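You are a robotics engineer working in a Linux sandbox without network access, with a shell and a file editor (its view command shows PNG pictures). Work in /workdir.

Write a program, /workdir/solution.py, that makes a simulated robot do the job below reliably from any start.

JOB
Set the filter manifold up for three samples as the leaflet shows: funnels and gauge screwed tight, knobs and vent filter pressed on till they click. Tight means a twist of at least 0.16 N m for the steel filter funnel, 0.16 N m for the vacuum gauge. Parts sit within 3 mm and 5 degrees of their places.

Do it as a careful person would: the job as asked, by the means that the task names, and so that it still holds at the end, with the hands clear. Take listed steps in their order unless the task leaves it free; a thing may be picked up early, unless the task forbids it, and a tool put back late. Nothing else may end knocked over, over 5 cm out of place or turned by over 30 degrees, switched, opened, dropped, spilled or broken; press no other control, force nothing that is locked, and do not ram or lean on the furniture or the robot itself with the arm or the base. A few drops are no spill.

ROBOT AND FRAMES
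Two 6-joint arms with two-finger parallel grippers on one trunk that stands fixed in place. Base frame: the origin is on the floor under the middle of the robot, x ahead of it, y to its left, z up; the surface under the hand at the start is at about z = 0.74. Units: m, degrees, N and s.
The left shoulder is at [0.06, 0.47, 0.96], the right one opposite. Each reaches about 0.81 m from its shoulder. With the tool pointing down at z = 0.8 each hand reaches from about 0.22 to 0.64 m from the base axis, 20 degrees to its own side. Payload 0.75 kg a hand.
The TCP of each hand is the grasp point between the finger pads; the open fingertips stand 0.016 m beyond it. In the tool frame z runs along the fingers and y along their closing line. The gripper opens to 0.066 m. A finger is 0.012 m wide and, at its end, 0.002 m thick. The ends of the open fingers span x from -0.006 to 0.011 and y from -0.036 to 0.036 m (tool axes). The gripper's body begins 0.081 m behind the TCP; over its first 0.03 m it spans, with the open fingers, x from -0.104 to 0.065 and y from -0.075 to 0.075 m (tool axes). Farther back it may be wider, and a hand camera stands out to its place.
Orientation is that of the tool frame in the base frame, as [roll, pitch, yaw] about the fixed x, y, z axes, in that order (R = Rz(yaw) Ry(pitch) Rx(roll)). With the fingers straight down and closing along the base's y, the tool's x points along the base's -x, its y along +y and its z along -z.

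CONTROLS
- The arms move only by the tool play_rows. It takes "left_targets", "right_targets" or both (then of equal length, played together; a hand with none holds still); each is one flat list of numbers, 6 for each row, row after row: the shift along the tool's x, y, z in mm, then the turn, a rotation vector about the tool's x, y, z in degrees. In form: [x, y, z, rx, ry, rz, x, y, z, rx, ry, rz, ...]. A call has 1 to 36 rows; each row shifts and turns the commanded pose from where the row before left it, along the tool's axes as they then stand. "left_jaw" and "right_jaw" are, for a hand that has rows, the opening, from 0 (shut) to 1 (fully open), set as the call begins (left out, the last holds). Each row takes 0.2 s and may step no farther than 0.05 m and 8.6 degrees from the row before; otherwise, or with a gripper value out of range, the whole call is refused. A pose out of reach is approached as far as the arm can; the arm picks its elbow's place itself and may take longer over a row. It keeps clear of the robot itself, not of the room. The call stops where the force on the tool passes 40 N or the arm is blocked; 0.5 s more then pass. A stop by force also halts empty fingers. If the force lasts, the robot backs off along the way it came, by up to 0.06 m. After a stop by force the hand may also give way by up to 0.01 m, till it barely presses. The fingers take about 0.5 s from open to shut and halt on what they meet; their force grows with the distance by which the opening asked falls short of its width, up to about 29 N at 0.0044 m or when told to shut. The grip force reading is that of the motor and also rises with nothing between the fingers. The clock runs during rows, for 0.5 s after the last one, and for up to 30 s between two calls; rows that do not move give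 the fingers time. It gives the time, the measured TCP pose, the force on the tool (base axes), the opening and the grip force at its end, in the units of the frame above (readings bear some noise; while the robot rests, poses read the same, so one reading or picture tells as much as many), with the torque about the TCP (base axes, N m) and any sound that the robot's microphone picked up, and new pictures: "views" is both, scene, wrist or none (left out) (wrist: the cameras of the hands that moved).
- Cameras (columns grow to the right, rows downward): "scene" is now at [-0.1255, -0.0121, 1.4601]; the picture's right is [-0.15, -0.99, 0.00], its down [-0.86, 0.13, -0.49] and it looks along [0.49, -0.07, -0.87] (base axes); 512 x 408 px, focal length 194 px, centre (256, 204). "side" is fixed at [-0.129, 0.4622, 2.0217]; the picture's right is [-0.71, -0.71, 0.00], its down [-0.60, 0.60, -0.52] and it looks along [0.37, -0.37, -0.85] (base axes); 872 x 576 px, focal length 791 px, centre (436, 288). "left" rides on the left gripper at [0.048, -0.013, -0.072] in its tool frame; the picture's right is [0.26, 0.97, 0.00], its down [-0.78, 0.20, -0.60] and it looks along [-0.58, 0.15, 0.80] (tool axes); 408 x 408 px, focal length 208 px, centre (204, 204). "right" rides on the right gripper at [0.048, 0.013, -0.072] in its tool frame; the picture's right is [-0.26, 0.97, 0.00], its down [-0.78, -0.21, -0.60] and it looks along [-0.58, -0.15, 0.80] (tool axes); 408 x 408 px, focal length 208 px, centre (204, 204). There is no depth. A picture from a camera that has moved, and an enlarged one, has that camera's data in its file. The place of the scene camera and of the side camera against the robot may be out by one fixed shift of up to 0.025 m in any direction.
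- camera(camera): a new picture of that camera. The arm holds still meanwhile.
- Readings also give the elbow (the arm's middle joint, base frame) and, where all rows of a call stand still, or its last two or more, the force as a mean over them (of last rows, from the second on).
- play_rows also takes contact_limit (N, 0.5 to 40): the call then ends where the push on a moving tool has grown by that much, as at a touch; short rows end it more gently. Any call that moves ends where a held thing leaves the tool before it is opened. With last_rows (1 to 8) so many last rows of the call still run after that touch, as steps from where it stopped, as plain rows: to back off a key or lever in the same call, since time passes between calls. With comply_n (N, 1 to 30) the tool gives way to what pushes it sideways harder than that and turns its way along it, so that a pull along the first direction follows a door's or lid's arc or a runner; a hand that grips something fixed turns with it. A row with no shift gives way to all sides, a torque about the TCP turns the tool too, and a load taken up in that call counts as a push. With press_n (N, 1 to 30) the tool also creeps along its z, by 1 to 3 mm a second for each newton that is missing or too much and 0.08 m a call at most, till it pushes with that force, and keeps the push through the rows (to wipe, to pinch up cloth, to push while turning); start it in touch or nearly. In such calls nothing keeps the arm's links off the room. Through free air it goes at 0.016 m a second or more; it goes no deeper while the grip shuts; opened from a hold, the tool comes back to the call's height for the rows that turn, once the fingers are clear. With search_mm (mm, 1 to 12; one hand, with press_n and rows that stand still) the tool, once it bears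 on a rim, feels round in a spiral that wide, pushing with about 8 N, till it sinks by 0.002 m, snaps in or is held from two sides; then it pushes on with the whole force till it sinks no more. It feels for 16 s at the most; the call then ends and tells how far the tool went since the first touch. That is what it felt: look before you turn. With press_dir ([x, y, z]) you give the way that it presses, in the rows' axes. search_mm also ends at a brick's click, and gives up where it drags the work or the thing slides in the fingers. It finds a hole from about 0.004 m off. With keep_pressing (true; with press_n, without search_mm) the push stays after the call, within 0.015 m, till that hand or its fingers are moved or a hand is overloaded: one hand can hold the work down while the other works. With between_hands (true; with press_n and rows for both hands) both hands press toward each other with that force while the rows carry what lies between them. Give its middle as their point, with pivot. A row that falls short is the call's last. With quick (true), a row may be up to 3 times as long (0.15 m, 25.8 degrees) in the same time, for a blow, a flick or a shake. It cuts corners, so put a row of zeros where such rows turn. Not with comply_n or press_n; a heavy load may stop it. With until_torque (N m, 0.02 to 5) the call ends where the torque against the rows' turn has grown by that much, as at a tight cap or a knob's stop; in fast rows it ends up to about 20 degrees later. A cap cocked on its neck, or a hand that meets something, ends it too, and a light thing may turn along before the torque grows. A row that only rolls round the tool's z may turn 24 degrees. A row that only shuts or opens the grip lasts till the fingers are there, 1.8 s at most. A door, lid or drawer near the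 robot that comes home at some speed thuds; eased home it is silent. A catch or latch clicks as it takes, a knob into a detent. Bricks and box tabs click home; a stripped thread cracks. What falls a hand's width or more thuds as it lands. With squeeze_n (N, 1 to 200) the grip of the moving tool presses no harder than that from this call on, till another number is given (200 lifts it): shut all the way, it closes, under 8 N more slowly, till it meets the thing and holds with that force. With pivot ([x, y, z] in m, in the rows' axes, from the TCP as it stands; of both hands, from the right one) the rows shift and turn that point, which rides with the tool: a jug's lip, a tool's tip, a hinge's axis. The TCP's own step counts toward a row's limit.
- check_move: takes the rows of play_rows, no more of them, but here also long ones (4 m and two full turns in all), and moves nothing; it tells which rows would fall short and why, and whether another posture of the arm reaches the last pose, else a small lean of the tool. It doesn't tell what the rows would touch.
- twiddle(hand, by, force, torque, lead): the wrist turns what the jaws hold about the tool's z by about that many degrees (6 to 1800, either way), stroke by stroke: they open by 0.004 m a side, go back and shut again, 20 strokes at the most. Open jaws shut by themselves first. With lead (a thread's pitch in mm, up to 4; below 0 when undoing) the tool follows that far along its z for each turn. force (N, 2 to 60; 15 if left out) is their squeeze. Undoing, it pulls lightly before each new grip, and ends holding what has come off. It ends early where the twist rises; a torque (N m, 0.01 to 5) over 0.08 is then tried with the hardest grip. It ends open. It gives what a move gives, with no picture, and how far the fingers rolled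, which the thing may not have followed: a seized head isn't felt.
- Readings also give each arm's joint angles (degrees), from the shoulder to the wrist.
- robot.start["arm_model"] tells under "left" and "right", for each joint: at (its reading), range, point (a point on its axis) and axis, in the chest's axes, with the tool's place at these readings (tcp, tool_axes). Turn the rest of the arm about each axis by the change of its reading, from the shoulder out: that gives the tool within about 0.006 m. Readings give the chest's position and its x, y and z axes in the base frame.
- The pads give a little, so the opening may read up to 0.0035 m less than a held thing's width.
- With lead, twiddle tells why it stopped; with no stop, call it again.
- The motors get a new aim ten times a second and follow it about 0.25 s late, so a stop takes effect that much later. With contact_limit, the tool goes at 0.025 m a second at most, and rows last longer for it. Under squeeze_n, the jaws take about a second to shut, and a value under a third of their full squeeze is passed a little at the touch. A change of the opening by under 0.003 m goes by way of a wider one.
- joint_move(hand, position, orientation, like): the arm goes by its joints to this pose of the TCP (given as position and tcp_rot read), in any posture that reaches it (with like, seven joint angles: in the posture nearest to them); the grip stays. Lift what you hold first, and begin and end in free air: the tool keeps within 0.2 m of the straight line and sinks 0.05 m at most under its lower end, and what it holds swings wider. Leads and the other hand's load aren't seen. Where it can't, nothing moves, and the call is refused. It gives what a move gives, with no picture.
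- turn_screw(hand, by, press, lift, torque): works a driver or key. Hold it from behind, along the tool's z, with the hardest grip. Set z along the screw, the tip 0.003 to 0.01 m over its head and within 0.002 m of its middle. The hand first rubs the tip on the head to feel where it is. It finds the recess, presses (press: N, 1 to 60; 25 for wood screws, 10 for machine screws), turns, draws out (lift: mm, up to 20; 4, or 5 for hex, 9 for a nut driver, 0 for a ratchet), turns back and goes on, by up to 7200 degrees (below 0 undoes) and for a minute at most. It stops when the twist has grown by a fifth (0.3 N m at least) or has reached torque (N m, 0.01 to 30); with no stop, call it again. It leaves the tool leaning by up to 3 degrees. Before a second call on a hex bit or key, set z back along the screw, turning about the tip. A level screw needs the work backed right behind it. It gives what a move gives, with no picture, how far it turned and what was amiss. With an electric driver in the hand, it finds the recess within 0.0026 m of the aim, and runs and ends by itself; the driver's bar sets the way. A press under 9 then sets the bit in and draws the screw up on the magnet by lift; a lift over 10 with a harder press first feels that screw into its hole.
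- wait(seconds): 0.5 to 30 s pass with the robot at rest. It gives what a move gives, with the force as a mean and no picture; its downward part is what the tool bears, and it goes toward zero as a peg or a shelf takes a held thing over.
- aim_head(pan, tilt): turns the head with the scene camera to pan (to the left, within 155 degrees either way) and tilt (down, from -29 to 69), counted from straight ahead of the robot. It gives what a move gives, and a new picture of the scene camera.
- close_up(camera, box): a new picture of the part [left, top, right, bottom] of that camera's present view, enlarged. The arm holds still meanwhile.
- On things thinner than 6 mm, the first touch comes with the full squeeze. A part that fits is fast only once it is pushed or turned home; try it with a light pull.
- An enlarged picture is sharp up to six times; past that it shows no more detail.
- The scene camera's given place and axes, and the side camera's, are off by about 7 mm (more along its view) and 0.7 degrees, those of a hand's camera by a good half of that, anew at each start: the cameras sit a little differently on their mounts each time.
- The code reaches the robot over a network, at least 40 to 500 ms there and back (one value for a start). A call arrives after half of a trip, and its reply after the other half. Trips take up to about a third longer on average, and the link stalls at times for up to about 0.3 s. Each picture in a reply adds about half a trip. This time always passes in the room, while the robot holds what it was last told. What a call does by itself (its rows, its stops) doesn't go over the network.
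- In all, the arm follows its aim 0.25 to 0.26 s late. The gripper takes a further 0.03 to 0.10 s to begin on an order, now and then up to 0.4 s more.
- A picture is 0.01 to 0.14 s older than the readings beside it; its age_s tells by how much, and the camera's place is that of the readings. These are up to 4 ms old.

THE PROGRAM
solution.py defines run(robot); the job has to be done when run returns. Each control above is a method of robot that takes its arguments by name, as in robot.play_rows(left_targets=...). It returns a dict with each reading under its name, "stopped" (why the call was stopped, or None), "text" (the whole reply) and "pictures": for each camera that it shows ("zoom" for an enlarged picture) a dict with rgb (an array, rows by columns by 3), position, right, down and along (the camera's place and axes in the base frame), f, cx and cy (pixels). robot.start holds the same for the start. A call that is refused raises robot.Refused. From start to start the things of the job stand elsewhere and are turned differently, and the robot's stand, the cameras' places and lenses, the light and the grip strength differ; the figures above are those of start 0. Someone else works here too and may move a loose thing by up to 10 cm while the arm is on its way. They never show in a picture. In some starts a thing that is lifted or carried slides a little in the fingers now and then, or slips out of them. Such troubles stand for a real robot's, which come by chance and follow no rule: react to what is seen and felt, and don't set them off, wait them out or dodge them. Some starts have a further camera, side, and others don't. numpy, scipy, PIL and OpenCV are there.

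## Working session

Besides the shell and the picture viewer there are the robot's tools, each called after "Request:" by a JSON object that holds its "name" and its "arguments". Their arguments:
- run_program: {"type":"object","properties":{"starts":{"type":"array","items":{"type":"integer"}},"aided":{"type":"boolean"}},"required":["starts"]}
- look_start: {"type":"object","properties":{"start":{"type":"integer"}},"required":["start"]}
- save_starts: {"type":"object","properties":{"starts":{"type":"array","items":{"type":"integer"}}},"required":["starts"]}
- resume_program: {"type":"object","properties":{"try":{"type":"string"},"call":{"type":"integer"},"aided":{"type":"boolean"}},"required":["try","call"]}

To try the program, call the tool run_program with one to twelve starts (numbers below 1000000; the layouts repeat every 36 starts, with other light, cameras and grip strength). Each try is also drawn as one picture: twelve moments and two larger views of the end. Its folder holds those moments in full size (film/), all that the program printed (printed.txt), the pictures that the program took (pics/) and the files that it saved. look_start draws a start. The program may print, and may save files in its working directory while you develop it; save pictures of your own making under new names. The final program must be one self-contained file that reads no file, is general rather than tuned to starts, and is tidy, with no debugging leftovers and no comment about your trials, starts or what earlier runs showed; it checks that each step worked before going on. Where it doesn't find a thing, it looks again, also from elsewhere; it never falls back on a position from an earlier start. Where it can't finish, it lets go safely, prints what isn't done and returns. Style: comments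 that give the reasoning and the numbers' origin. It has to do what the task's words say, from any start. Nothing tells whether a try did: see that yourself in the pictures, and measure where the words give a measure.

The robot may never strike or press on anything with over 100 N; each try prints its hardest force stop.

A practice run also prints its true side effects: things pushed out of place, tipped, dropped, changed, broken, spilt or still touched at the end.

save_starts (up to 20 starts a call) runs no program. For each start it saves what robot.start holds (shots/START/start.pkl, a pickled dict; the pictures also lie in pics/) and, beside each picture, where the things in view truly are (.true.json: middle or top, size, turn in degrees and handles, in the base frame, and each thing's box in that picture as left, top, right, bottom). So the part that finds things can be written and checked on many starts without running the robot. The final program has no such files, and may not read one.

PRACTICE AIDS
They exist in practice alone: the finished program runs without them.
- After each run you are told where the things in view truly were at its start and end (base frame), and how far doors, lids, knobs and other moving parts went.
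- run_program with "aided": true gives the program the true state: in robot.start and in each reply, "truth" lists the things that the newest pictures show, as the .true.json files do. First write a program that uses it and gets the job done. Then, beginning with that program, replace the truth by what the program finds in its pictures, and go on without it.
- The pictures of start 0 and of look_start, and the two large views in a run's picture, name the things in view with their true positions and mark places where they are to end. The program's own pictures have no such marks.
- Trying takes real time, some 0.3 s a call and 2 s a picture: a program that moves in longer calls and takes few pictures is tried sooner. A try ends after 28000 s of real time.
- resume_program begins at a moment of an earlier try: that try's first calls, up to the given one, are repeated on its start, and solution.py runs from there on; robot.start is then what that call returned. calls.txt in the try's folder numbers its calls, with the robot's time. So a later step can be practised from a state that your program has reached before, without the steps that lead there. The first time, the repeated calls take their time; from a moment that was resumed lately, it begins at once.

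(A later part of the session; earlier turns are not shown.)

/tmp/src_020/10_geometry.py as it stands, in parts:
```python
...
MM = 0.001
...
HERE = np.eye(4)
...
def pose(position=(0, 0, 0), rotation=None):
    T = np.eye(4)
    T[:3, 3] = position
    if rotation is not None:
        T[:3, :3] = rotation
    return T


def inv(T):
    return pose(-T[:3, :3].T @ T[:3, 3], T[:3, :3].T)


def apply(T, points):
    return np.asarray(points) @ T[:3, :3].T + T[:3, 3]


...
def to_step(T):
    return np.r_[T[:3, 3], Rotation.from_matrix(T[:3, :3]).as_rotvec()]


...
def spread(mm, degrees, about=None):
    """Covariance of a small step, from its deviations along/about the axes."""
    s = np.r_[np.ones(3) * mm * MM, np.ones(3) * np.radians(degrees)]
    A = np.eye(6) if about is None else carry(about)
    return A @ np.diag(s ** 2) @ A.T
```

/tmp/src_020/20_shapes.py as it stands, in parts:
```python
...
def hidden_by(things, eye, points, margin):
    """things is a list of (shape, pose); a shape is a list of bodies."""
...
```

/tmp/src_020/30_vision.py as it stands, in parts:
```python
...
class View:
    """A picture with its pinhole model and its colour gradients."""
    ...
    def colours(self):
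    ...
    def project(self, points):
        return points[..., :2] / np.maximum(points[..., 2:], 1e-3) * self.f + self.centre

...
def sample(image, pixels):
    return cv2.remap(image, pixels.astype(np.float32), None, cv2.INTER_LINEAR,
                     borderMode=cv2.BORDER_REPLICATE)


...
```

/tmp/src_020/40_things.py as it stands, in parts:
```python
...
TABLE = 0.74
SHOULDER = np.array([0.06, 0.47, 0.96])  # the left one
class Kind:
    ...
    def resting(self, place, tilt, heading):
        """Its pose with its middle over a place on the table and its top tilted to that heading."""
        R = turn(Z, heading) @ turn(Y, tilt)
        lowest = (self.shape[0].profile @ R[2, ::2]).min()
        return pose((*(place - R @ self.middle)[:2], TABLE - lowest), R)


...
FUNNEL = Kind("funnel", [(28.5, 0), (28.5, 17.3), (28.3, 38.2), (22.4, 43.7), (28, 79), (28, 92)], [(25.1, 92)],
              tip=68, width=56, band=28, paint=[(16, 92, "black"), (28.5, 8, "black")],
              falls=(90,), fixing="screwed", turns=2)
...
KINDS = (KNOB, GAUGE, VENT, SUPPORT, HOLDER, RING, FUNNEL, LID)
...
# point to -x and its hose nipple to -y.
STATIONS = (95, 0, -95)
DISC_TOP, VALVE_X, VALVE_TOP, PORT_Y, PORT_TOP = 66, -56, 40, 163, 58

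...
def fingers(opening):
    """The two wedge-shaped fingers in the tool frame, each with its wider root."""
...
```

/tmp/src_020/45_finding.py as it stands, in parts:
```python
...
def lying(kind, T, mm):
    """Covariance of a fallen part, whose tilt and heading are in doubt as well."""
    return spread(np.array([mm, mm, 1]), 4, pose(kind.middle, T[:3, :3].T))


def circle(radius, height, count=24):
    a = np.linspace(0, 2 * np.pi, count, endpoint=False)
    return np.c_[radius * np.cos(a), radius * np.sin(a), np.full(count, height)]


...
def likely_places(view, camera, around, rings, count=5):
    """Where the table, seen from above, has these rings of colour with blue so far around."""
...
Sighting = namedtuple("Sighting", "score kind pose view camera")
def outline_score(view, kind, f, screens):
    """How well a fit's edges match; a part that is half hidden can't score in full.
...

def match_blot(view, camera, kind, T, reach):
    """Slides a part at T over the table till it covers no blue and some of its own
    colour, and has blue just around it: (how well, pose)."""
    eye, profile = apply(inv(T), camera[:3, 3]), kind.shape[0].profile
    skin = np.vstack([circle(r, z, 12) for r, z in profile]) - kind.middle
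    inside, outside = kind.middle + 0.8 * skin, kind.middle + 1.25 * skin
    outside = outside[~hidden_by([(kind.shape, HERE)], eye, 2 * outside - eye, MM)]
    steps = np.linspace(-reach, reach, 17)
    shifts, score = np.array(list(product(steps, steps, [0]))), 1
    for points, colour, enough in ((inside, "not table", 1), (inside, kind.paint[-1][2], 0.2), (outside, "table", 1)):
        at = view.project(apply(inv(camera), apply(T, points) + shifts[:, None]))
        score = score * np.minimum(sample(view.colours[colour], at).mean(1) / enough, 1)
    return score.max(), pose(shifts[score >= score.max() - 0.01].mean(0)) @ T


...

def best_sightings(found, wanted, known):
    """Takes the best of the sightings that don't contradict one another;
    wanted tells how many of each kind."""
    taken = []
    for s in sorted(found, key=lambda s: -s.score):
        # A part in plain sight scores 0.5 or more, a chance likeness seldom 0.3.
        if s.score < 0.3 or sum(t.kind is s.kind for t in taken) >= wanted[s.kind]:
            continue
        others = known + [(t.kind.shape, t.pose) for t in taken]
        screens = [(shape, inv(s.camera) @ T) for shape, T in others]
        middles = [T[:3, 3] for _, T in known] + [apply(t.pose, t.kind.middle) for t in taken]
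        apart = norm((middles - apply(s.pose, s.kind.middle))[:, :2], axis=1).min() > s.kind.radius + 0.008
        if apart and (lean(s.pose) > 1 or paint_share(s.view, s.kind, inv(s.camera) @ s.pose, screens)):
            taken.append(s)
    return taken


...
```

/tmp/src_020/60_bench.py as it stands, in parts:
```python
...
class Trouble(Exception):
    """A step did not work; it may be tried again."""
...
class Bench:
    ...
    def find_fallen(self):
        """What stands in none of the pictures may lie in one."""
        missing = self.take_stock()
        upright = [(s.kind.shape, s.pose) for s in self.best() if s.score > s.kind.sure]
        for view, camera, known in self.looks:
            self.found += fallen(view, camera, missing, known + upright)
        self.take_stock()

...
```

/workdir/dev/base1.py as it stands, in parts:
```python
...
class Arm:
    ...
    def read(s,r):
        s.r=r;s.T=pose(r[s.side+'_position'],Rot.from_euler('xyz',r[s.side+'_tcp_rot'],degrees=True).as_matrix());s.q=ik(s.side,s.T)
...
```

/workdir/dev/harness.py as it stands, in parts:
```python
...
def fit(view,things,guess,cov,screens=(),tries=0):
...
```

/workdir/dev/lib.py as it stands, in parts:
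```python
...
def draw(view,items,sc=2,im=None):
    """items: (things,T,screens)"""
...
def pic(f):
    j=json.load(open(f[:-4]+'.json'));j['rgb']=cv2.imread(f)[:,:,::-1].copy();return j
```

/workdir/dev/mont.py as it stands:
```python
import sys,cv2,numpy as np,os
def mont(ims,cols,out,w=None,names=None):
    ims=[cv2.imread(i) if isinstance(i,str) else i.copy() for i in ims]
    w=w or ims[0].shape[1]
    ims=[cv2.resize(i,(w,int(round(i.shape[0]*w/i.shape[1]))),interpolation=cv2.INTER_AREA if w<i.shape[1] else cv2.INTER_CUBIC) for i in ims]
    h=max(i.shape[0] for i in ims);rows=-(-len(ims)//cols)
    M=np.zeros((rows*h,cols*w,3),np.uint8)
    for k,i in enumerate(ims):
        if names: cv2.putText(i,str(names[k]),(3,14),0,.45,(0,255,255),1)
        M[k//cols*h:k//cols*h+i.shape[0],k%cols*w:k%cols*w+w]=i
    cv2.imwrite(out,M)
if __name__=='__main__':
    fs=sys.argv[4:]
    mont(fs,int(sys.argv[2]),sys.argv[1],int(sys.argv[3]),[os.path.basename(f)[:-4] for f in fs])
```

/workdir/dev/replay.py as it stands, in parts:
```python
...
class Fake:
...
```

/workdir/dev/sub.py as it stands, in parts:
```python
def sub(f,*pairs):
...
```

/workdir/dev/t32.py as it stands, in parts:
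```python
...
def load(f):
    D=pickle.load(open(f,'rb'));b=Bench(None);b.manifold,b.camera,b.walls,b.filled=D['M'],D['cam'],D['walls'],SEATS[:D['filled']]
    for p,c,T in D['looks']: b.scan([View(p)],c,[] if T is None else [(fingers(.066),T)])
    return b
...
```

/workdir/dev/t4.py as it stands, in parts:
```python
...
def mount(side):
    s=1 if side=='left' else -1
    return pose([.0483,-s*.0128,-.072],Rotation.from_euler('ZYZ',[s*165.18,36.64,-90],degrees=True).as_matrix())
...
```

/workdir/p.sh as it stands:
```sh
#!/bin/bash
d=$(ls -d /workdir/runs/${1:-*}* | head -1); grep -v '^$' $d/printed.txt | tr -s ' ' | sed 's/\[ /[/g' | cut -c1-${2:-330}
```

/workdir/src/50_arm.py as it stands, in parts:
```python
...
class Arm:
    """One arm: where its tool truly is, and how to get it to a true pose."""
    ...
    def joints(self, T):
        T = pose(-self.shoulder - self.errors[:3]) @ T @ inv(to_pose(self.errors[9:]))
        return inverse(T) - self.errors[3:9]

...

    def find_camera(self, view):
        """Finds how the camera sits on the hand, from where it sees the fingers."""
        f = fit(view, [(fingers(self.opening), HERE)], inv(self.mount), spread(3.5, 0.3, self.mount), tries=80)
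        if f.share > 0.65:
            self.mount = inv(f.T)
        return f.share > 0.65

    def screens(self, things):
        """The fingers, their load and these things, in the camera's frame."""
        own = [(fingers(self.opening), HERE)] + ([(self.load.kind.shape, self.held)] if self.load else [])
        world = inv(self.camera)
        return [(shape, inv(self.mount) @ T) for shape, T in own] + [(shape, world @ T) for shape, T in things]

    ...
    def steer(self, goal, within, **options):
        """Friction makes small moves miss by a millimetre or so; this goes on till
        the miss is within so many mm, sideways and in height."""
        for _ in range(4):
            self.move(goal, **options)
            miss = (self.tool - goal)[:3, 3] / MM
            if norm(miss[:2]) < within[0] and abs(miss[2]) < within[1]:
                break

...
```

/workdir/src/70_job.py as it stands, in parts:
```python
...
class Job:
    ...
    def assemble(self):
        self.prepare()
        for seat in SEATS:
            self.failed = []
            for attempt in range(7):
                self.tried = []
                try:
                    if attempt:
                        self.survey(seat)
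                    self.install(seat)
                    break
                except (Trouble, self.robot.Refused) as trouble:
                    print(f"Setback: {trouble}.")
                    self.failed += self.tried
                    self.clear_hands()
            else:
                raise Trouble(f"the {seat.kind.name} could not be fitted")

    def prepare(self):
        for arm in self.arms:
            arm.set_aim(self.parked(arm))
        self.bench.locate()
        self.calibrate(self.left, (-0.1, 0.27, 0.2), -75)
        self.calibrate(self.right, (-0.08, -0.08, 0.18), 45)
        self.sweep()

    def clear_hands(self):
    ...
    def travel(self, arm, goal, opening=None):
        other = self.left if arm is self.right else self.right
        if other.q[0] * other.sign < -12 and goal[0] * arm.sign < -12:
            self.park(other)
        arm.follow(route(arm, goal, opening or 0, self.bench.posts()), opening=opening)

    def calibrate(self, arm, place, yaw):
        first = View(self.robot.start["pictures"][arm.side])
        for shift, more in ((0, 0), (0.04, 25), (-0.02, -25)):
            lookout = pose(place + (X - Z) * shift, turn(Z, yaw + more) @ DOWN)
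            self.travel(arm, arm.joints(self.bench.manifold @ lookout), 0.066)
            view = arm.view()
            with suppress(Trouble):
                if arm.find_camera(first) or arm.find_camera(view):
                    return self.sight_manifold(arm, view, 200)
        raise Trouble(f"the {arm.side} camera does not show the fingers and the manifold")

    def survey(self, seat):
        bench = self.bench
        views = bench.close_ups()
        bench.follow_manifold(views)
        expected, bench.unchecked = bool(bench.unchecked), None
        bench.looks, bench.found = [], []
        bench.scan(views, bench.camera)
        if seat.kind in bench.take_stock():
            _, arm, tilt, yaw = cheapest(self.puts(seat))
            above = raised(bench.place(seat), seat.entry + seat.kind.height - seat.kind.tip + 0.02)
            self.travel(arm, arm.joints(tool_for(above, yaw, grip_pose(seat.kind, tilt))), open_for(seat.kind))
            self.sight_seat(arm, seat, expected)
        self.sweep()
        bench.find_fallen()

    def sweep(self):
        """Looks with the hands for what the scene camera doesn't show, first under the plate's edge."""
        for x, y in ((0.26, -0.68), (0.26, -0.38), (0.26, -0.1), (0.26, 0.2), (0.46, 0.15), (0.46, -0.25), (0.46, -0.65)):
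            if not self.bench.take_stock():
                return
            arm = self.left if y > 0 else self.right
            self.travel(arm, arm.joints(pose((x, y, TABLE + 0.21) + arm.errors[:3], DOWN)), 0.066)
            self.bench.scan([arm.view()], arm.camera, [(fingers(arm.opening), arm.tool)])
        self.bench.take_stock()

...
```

View /tmp/a.png

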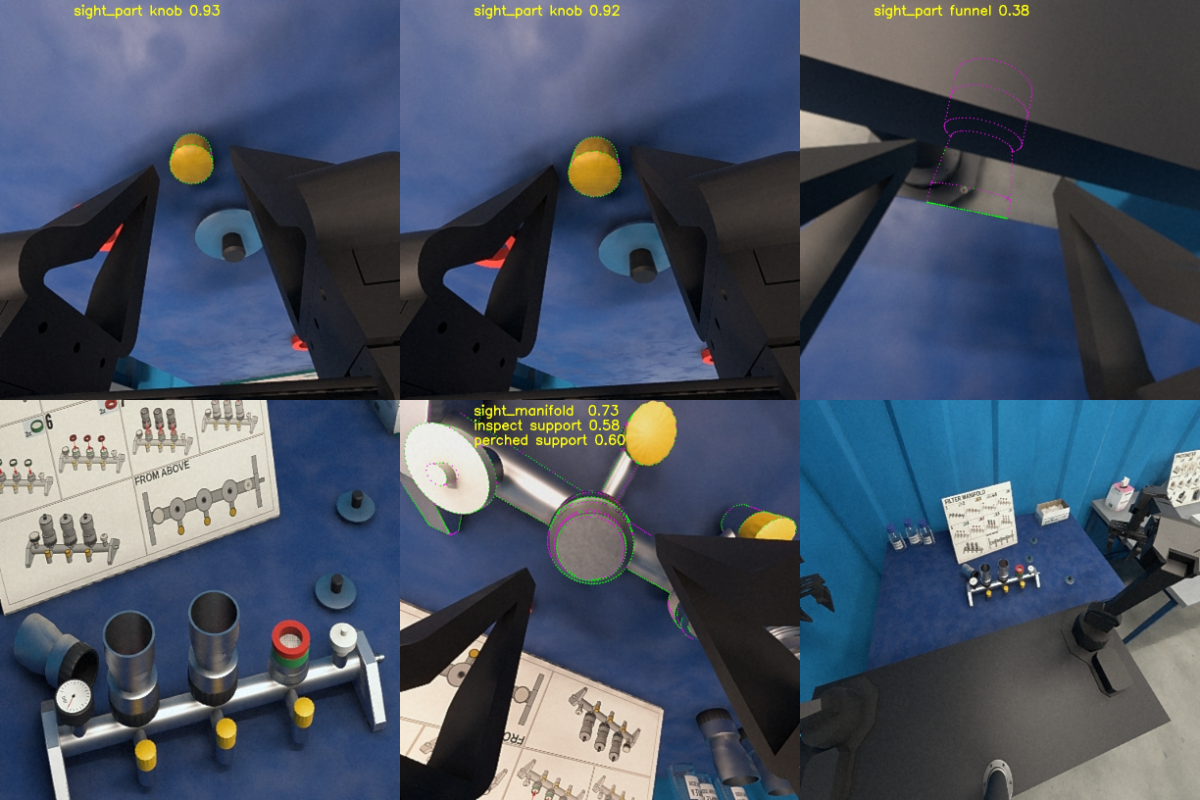

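```bash
cd /workdir && ./p.sh 020_start42 120 | grep -v "missing\|look knob\|perched\|heard" | head -26; cd dev; python - <<'EOF'
from lib import *
np.set_printoptions(precision=1)
for f in sorted(glob.glob('../runs/020_start42/s*.pkl'))[:5]:
    S=pickle.load(open(f,'rb'));a=S['arms'][1];e=a['errors'];k=np.r_[[1e3]*3,[1]*6,U]
    print(f[-8:-4],e*k,'\n    sd',np.sqrt(a['cov'].diagonal())*k)
print(a['mount'][:3,3]*1e3,S['bench']['manifold'][:2,3]*1e3,to_step(S['bench']['manifold'])[5]*57.3,[(KINDS[k].name[-4:],T[:3,3]*1e3) for k,T in S['loose'] if k in(0,7)])
EOF
```

```text
 #11 fit find_camera sh 0.91 n 521 sur 2.3 [2.8 4. -1.7 -0.3 0.5 0. ]
 #11 fit sight_manifold sh 0.61 n 488 sur 1.6 [15.5 36.5 -11. 3.3 -1.9 -0.8]
 #14 fit find_camera sh 0.71 n 360 sur 4.2 [-0.1 -0.6 2.3 -0. 0.1 1.3]
 #14 fit sight_manifold sh 0.66 n 509 sur 2.2 [4.3 9.9 -13.6 -2.9 1.2 3.4]
#30 t=116 PLAN knob cost 3.7 R0 yaw -60->0 [179.5 -760.9] 
 #32 fit sight_part knob sh 0.99 n 69 sur 1.9 [4. -5.5 2.1 -0.4 0. 0.1]
 #34 fit sight_part knob sh 0.94 n 85 sur 0.6 [-0.3 -0.5 0.4 -0.1 -0.1 0. ]
 PLAN view yaw -180 cost 3.7
 #42 fit sight_manifold sh 0.73 n 563 sur 3.3 [-3.1 4.3 1.7 -0.5 0.1 0.1]
 #44 fit sight_manifold sh 0.76 n 542 sur 1.3 [0.6 0.1 0.5 -0. 0. 0. ]
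#46 t=159 LOWERED knob off [-0.5 0.7 -0. ] lean 0.0 w 22.1 g 33 F [0.8, -0.4, 2.8] tw 0.00
#48 t=162 PRESSED snap off [-0.4 0.6 -1.5] lean 0.4 w 22.1 g 33 F [-5.4, -7.4, 19.6] tw -0.06
 #51 fit sight_manifold sh 0.78 n 525 sur 1.1 [-0.5 0.1 -0.4 -0.1 0. -0. ]
 #51 fit inspect knob sh 0.90 n 73 sur 1.3 [-0.7 0.5 -1.4 1.1 0.5 -0.2]
#51 t=166 PLAN knob cost 3.7 R0 yaw -15->0 [264.7 -694.4] 
 #54 fit sight_part knob sh 0.93 n 70 sur 1.2 [0.7 -5. 0.8 -0.1 -0. 0. ]
 #56 fit sight_part knob sh 0.92 n 82 sur 0.6 [0.4 -1. -0.2 -0.1 -0. 0. ]
 #58 t=186 play_rows: STOP stops so far: 1, the hardest at 40 N|stopped in row 5 (right hand): the force on the tool pas
Setback: the right hand was stopped: stopped in row 5 (right hand): the force on the tool passed its limit at 40 N (the 
#58 t=186 CLEAR []
 #59 t=187 joint_move: None stops so far: 1, the hardest at 40 N
 #60 t=192 play_rows: None stops so far: 1, the hardest at 40 N
 #68 t=212 play_rows: None stops so far: 1, the hardest at 40 N
 #69 t=216 play_rows: None stops so far: 1, the hardest at 40 N
 #70 fit sight_manifold sh 0.69 n 464 sur 1.6 [-1.4 0.7 -0. -0.2 0.2 -0. ]
 #70 fit inspect knob sh 0.34 n 23 sur 2.6 [-0.7 0.4 -0.8 -1.5 4.7 0.2]
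0030 [-16.2 -22.3   2.5  -0.3  -0.8  -0.4   2.3  -1.1   2.    0.   -0.   -0.   -0.   -0.    0. ] 
    sd [4.3 4.  3.8 0.8 0.8 0.8 0.4 0.9 0.8 1.  1.  1.  0.3 0.3 0.3]
0051 [-16.8 -21.4   4.7  -1.3  -0.3  -0.1   2.7  -1.8   0.8   0.4   1.2   0.2   0.2   0.2   0. ] 
    sd [1.8 1.6 2.4 0.3 0.4 0.4 0.2 0.5 0.4 0.9 0.8 0.8 0.2 0.2 0.2]
0075 [-16.2 -21.3   4.3  -1.3  -0.4   0.    2.8  -1.8   0.7   0.    0.    0.    0.    0.   -0. ] 
    sd [1.6 1.4 2.1 0.3 0.3 0.3 0.2 0.4 0.3 1.  1.  1.  0.2 0.2 0.2]
0098 [-16.3 -20.7   4.3  -1.2  -0.4  -0.    2.7  -1.7   0.9   0.    0.1  -0.    0.   -0.    0. ] 
    sd [1.4 1.2 2.  0.2 0.3 0.3 0.2 0.4 0.3 1.  1.  1.  0.2 0.2 0.2]
0121 [-16.8 -20.3   4.7  -1.1  -0.3   0.    2.6  -1.8   1.    0.    0.1  -0.    0.   -0.   -0. ] 
    sd [1.2 1.1 1.9 0.2 0.3 0.3 0.1 0.4 0.3 1.  1.  1.  0.2 0.2 0.2]
[ 48.8  12.3 -74.2] [ 377.1 -270.7] -0.2565521260911224 [('knob', array([ 264.7, -694.4,  740. ])), (' lid', array([ 337.3, -700.2,  740. ])), ('knob', array([ 205. , -589.6,  740. ])), (' lid', array([ 493.6, -434.1,  740. ])), (' lid', array([ 350.7, -565.6,  740. ]))]
```

```bash
cd /workdir/dev; cat > t35.py <<'EOF'
from replay import *
np.set_printoptions(precision=1)
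ims=[];W=[]
for d in sorted(glob.glob('../runs/0[12][0578]_*'))[int(sys.argv[1])::2]:
    if '010_' in d: continue
    R=Fake(d)
    for side in('left','right'):
        a=Arm(R,side);n=next(n for n,f in R.P.items() if side in f)
        V=[View(R.start['pictures'][side]),View(pic(R.P[n]))]
        F=[fit(v,[(fingers(.066),HERE)],inv(a.mount),spread(3.5,.3,a.mount),tries=t) for v in V for t in (80,300)]
        p=np.array([inv(f.T)[:3,3]*1e3 for f in F]);w=np.ptp(p,axis=0).max();W.append(w)
        if w>1.2: print(d[8:],side,[('%.2f/%.1f'%(f.share,f.surprise),(q-a.mount[:3,3]*1e3).round(1).tolist()) for f,q in zip(F,p)])
        if d.endswith('020_start42') and side=='right':
            mont([draw(V[i//2],[([(fingers(.066),HERE)],F[i].T,[])]) for i in (0,1,3)],3,'/tmp/a.png',440)
print(np.sort(W))
EOF
python t35.py 0 > /tmp/o1 & python t35.py 1; wait; cat /tmp/o1
```

```text
015_start39 right [('0.79/3.1', [6.0, 3.8, -7.8]), ('0.79/3.1', [6.0, 3.8, -7.8]), ('0.66/4.5', [4.2, -0.1, -1.4]), ('0.78/3.2', [6.1, 3.9, -8.0])]
[0.  0.  0.  0.1 0.1 0.1 0.1 0.1 0.1 0.1 0.1 0.1 0.1 0.1 0.1 0.1 0.1 0.1 0.1 0.1 0.1 0.1 0.1 0.1 0.1 0.2 0.2 0.2 0.2 0.2 0.2 0.3 0.3 0.3 0.3 0.4 0.4 0.4 0.5 6.7]
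020_start42 right [('0.71/4.2', [0.4, -0.5, -2.0]), ('0.83/3.0', [2.3, 3.7, -8.8]), ('0.70/4.2', [0.4, -0.5, -2.0]), ('0.79/3.1', [2.3, 3.8, -8.9])]
[0.  0.  0.1 0.1 0.1 0.1 0.1 0.1 0.1 0.1 0.1 0.1 0.1 0.1 0.1 0.1 0.1 0.1 0.1 0.1 0.1 0.2 0.2 0.2 0.2 0.2 0.2 0.2 0.2 0.2 0.2 0.3 0.3 0.3 0.3 0.3 0.3 0.3 0.4 6.8]
```

View /tmp/a.png

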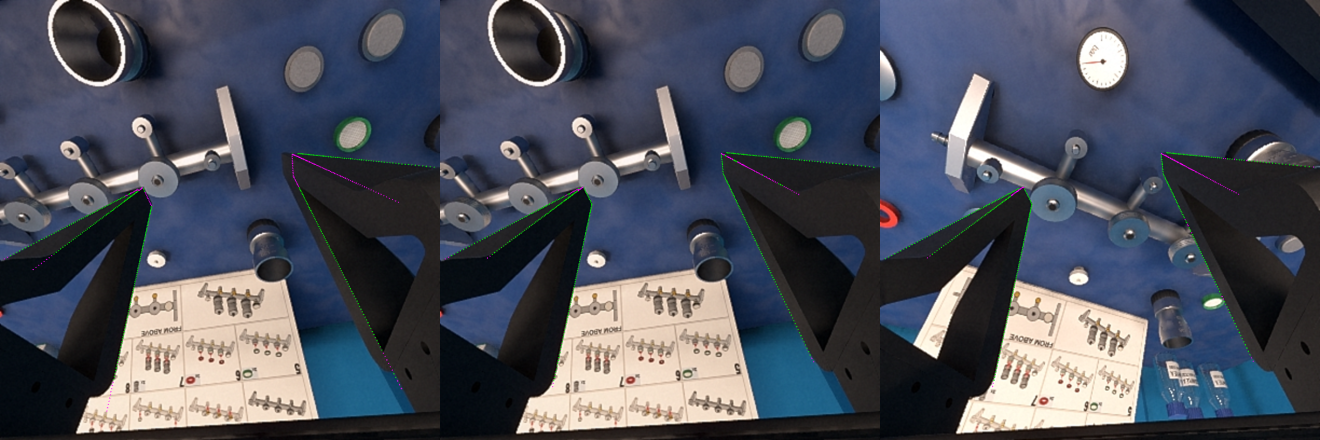

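```bash
cd /workdir/dev; echo 'def experiment(robot): Job(robot).assemble()' > /tmp/efull.py
(timeout 560 python replay.py /tmp/efull.py ../runs/020_start75 >/tmp/o1 2>&1 & timeout 560 python replay.py /tmp/efull.py ../runs/020_start{47,86} > /tmp/o2 2>&1; wait); ls looks | grep 020; tail -n 2 /tmp/o1 /tmp/o2 | cut -c1-100
```

```text
020_start47_443.pkl
020_start75_407.pkl
020_start75_548.pkl
020_start75_574.pkl
020_start75_603.pkl
020_start75_629.pkl
020_start75_658.pkl
020_start75_684.pkl
020_start86_450.pkl
==> /tmp/o1 <==
    raise Trouble(f"the {seat.kind.name} could not be fitted")
lib.Trouble: the funnel could not be fitted

==> /tmp/o2 <==
Setback: the right hand was stopped: stopped in row 9 (right hand): the held thing left the tool; th
Setback: the left hand was stopped: stopped in row 20 (left hand): the held thing left the tool; the
```

```bash
cd /workdir/dev; rm looks/020_start75_{574,603,629,658,684}.pkl looks/017_start53_490.pkl looks/018_start1_62.pkl; cat > /tmp/t.py <<'EOF'
import sys;sys.path.insert(0,'.')
from t32 import *
ims=[];kind=FUNNEL;size=28.5;m=[];c=[]
b=load('looks/020_start75_548.pkl');p=np.r_[b.manifold[:2,3]+(.111,.174),.768]
for i in (4,10,11,8):
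    view,camera,known=b.looks[i];at=tuple(view.project(apply(inv(camera),p)))
    P=likely_places(view,camera,kind.extent,[(0.3 * size, size, "not table"), (0.8 * size, size, "not table")],100)
    print(i,len(P),[(k,((q-p)[:2]*1e3).astype(int).tolist()) for k,q in enumerate(P) if norm((q-p)[:2])<.06])
    r,g,bl=cv2.split(cv2.GaussianBlur(view.rgb.astype(np.float32),(0,0),.7));br=np.maximum(r,np.maximum(g,bl))+20
    for L,im in ((ims,view.rgb[:,:,::-1].copy()),(m,cv2.cvtColor(np.uint8(view.colours['table']*255),cv2.COLOR_GRAY2BGR))): L.append(cv2.getRectSubPix(im,(170,170),at))
mont(ims+m,4,'/tmp/a.png',240)
EOF
python /tmp/t.py
```

```text
4 31 [(25, [-6, -19]), (26, [36, 0]), (27, [41, 18])]
10 13 [(7, [10, -4])]
11 21 [(19, [-24, -24])]
8 52 [(24, [3, -11]), (41, [-58, -6])]
```

View /tmp/a.png

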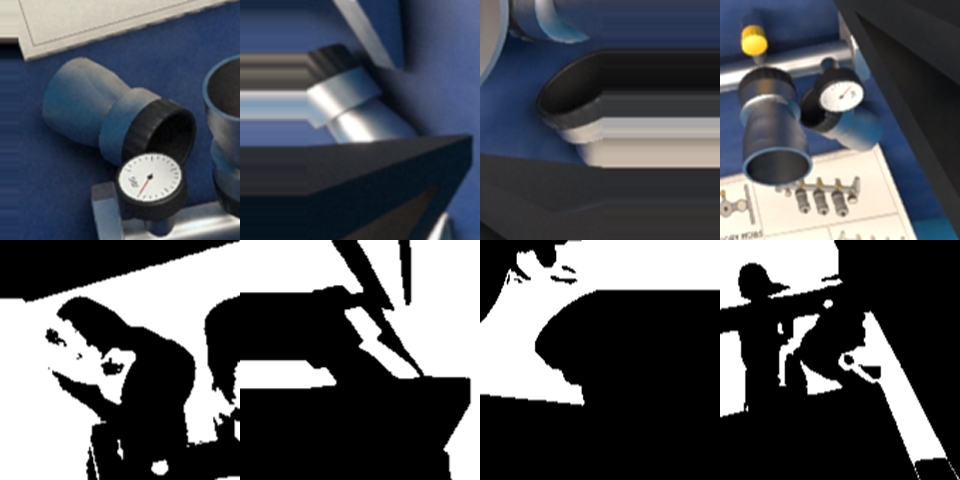

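```bash
cd /workdir && cat > /tmp/ed9.py <<'EOF'
exec(open('/workdir/dev/sub.py').read())
sub('src/45_finding.py',
 (("def match_blot","def best_sightings"),'''def covered(view, screens):
    """A picture that is 1 where the screens are, and 0 elsewhere."""
    u, v = np.meshgrid(*[np.arange(1.5, size, 4) for size in view.size])
    rays = np.c_[(np.c_[u.ravel(), v.ravel()] - view.centre) / view.f, np.ones(u.size)]
    return cv2.resize(np.float32(hidden_by(screens, np.zeros(3), 2 * rays, 3 * MM)).reshape(u.shape), view.size)


def match_blot(view, camera, kind, T, reach, ground):
    """Slides a part at T over the table till it covers none of the ground and some
    of its own colour, and has ground just around it: (how well, pose)."""
    eye, profile = apply(inv(T), camera[:3, 3]), kind.shape[0].profile
    skin = np.vstack([circle(r, z, 12) for r, z in profile]) - kind.middle
    inside, outside = kind.middle + 0.8 * skin, kind.middle + 1.25 * skin
    outside = outside[~hidden_by([(kind.shape, HERE)], eye, 2 * outside - eye, MM)]
    steps = np.linspace(-reach, reach, 15 if reach else 1)
    shifts = np.array(list(product(steps, steps, [0])))
    inside, outside = [view.project(apply(inv(camera), apply(T, points) + shifts[:, None])) for points in (inside, outside)]
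    own = np.minimum(5 * sample(view.colours[kind.paint[-1][2]], inside).mean(1), 1)
    score = own * (1 - sample(ground, inside).mean(1)) * sample(ground, outside).mean(1)
    return score.max(), pose(shifts[score >= score.max() - 0.01].mean(0)) @ T


def fallen(view, camera, kinds, known):
    """The same for parts that lie tipped over. Each blot that is on the table, in
    reach and no known thing is tried in all the ways in which they can lie."""
    screens = [(shape, inv(camera) @ T) for shape, T in known]
    taken = covered(view, screens)
    ground = np.maximum(view.colours["table"], taken)
    for kind in kinds:
        size = min(kind.radius, kind.height / 2) / MM
        blot = [(0.3 * size, size, "not table"), (0.8 * size, size, "not table")]
        for place in likely_places(view, camera, kind.extent, blot, 60):
            at = view.project(apply(inv(camera), place + Z * size * MM))
            off_table = apply(inv(known[0][1]), place)[0] < NEAR_EDGE - 0.02
            if sample(taken, at[None, None]) or off_table or norm(abs(place) - SHOULDER) > 0.78:
                continue
            rough = [match_blot(view, camera, kind, kind.resting(place, tilt, heading), 0.8 * kind.extent, ground)
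                     for tilt in kind.falls for heading in range(0, 360, 15 if tilt < 180 else 360)]
            least = max(0.3, 0.8 * max(match for match, _ in rough))
            for T in (T for match, T in rough if match > least):
                f = fit(view, [(kind.shape, HERE)], inv(camera) @ T, lying(kind, T, 4), screens, tries=5)
                # Steel mirrors the blue, so that even a true match may be no better than 0.6.
                match, _ = match_blot(view, camera, kind, camera @ f.T, 0, ground)
                score = 0.95 * outline_score(view, kind, f, screens) * np.sqrt(min(1, match / 0.6))
                yield Sighting(score, kind, camera @ f.T, view, camera)


'''))
sub('src/40_things.py',("STATIONS = (95, 0, -95)\n","NEAR_EDGE = -0.235  # of the table (m)\nSTATIONS = (95, 0, -95)\n"))
sub('src/60_bench.py',("        for view, camera, known in self.looks:\n","        for view, camera, known in self.looks if missing else ():\n"))
sub('src/50_arm.py',
 (("    def find_camera","    def screens"),'''    def find_camera(self, views):
        """Finds how the camera sits on the hand, from where it sees the fingers. Their
        long edges also fit from 7 mm too near or too far, so several distances compete."""
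        guesses = [self.mount @ pose(Z * back * MM) for back in (-8, 0, 8)]
        fits = [fit(view, [(fingers(self.opening), HERE)], inv(T), spread(4, 0.3, T), tries=120)
                for view, T in product(views, guesses)]
        best = max(fits, key=lambda f: f.share)
        if best.share < 0.65:
            raise Trouble(f"the {self.side} camera does not show the fingers")
        self.mount = inv(best.T)

'''),
 ("""            if norm(miss[:2]) < within[0] and abs(miss[2]) < within[1]:""","""            borne = miss[2] > 0 and self.reply[self.side + "_wrist_force"][2] > 20
            if borne or norm(miss[:2]) < within[0] and abs(miss[2]) < within[1]:"""),
 ("within so many mm, sideways and in height.","within so many mm, sideways and in height, or the tool bears on something."))
sub('src/70_job.py',
 ("""                if arm.find_camera(first) or arm.find_camera(view):
                    return""","""                arm.find_camera([first, view])
                return"""),
 ("""            arm = self.left if y > 0 else self.right
            self.travel(arm, arm.joints(pose((x, y, TABLE""","""            arm = self.left if y > 0 else self.right
            self.travel(arm, arm.joints(pose((x, y + aside, TABLE"""),
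 ("def sweep(self):","def sweep(self, aside=0):"),
 ("        self.sweep()\n        bench.find","        self.sweep((-0.09, 0, 0.09)[attempt % 3])\n        bench.find"),
 ("def survey(self, seat):","def survey(self, seat, attempt=1):"),("self.survey(seat)","self.survey(seat, attempt)"))
EOF
python /tmp/ed9.py && cd dev; sed -i 's/out\[:4\]/out[:1]+[o for o in out if norm(o.pose[:3,3]-out[0].pose[:3,3])>.11][:1]/' t34.py; python t34.py 0 > /tmp/o1 & cd /workdir/dev; sleep 1; python t34.py 1 | cut -c1-170; wait; cut -c1-190 /tmp/o1
```

```text
017_start53_401 ['funnel'] 24s ['funnel 0.64 (295,-97) v1 t91 h-82', 'funnel 0.21 (326,-949) v6 t105 h-15']
018_start10_113 ['vent'] 64s ['vent 0.58 (389,-711) v5 t56 h-76', 'vent 0.42 (646,-72) v4 t91 h89']
018_start1_113 ['knob', 'funnel'] 33s ['knob 0.89 (576,-597) v12 t88 h13', 'funnel 0.67 (446,151) v0 t91 h-44']
018_start2_62 ['funnel'] 30s ['funnel 0.64 (487,-633) v2 t91 h-34', 'funnel 0.25 (539,-930) v12 t108 h-21']
018_start5_134 ['vent'] 83s ['vent 0.67 (531,-653) v12 t57 h55', 'vent 0.45 (698,-172) v11 t85 h104']
018_start6_61 ['funnel'] 41s ['funnel 0.70 (445,-616) v6 t91 h6', 'funnel 0.38 (123,384) v9 t97 h0']
020_start75_407 ['funnel'] 31s ['funnel 0.49 (554,-17) v4 t91 h39', 'funnel 0.38 (177,191) v9 t90 h0']
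020_start86_450 ['funnel'] 37s ['funnel 0.58 (288,164) v0 t91 h110', 'funnel 0.30 (637,-44) v8 t85 h97']
017_start45_496 ['funnel'] 33s ['funnel 0.45 (211,-35) v8 t95 h155', 'funnel 0.27 (151,244) v9 t90 h0']
017_start53_533 ['funnel', 'funnel'] 25s ['funnel 0.66 (273,-126) v1 t91 h-85', 'funnel 0.43 (298,-13) v8 t88 h-107']
018_start10_64 ['funnel'] 32s ['funnel 0.56 (373,-713) v2 t90 h14', 'funnel 0.37 (150,195) v9 t91 h1']
018_start2_138 ['gauge'] 71s ['gauge 0.63 (494,-642) v2 t52 h-14', 'gauge 0.45 (211,-590) v6 t86 h0']
018_start3_90 ['gauge'] 83s ['gauge 0.72 (478,-668) v12 t52 h-8', 'gauge 0.31 (460,-889) v12 t46 h-90']
018_start5_68 ['funnel'] 37s ['funnel 0.64 (504,-598) v2 t90 h-6', 'funnel 0.30 (735,-544) v12 t87 h97']
020_start47_443 ['funnel'] 33s ['funnel 0.53 (368,-5) v1 t90 h78', 'funnel 0.29 (766,-447) v6 t114 h-85']
020_start75_548 ['funnel'] 25s ['funnel 0.51 (553,-17) v4 t91 h39', 'funnel 0.37 (177,185) v9 t90 h0']
```

```bash
cd /workdir && ls && wc -l src/*.py && cat build.sh && cat src/00_head.py src/10_geometry.py
```

```text
build.sh
dev
p.sh
pics
res.sh
runs
s.sh
shots
solution.py
src
start0
v
   16 src/00_head.py
   76 src/10_geometry.py
  110 src/20_shapes.py
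  193 src/30_vision.py
   87 src/40_things.py
  180 src/45_finding.py
  272 src/50_arm.py
  154 src/60_bench.py
  160 src/65_plan.py
  432 src/70_job.py
   14 src/90_run.py
 1694 total
#!/bin/bash
# ./build.sh dev/eX.py  -> experiment ; ./build.sh -> final
cd /workdir
if [ -n "$1" ]; then cat src/*.py dev/harness.py "$@" > solution.py; else cat src/*.py > solution.py; fi
python -c "import ast;ast.parse(open('solution.py').read())" && (python -m pyflakes solution.py 2>/dev/null; true)
"""Sets the filter manifold up."""

from collections import Counter, namedtuple
from contextlib import suppress
from functools import cached_property
from itertools import islice, product

import cv2
import numpy as np
from numpy.linalg import norm
from scipy.linalg import block_diag
from scipy.spatial import ConvexHull
from scipy.spatial.distance import cdist
from scipy.spatial.transform import Rotation


# --------------------------------------------------------------------------
# Poses
# --------------------------------------------------------------------------

MM = 0.001
X, Y, Z = np.eye(3)
HERE = np.eye(4)


def turn(axis, degrees):
    return cv2.Rodrigues(np.radians(degrees) * axis)[0]


def pose(position=(0, 0, 0), rotation=None):
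    T = np.eye(4)
    T[:3, 3] = position
    if rotation is not None:
        T[:3, :3] = rotation
    return T


def inv(T):
    return pose(-T[:3, :3].T @ T[:3, 3], T[:3, :3].T)


def apply(T, points):
    return np.asarray(points) @ T[:3, :3].T + T[:3, 3]


def to_pose(step):
    """The pose of a step: three shifts (m) and a rotation vector (rad)."""
    return pose(step[:3], Rotation.from_rotvec(step[3:]).as_matrix())


def to_step(T):
    return np.r_[T[:3, 3], Rotation.from_matrix(T[:3, :3]).as_rotvec()]


def raised(T, height):
    return pose(Z * height) @ T


def unit(v):
    return v / (np.linalg.norm(v, axis=-1, keepdims=True) + 1e-12)


def lean(T):
    """Degrees between the z axis of a pose and that of its frame."""
    return np.degrees(np.arccos(np.clip(T[2, 2], -1, 1)))


def swing(a, b):
    """The least rotation that takes direction a to direction b."""
    axis = np.cross(a, b)
    return turn(unit(axis), np.degrees(np.arctan2(norm(axis), a @ b)))


def levelled(T, height):
    return pose((*T[:2, 3], height), swing(T[:3, 2], Z) @ T[:3, :3])


def carry(T):
    """Maps a small step in the frame T to the same step in T's parent."""
    A = np.zeros((6, 6))
    A[:3, :3] = A[3:, 3:] = T[:3, :3]
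    A[:3, 3:] = np.cross(T[:3, 3], T[:3, :3].T).T
    return A


def spread(mm, degrees, about=None):
    """Covariance of a small step, from its deviations along/about the axes."""
    s = np.r_[np.ones(3) * mm * MM, np.ones(3) * np.radians(degrees)]
    A = np.eye(6) if about is None else carry(about)
    return A @ np.diag(s ** 2) @ A.T
```

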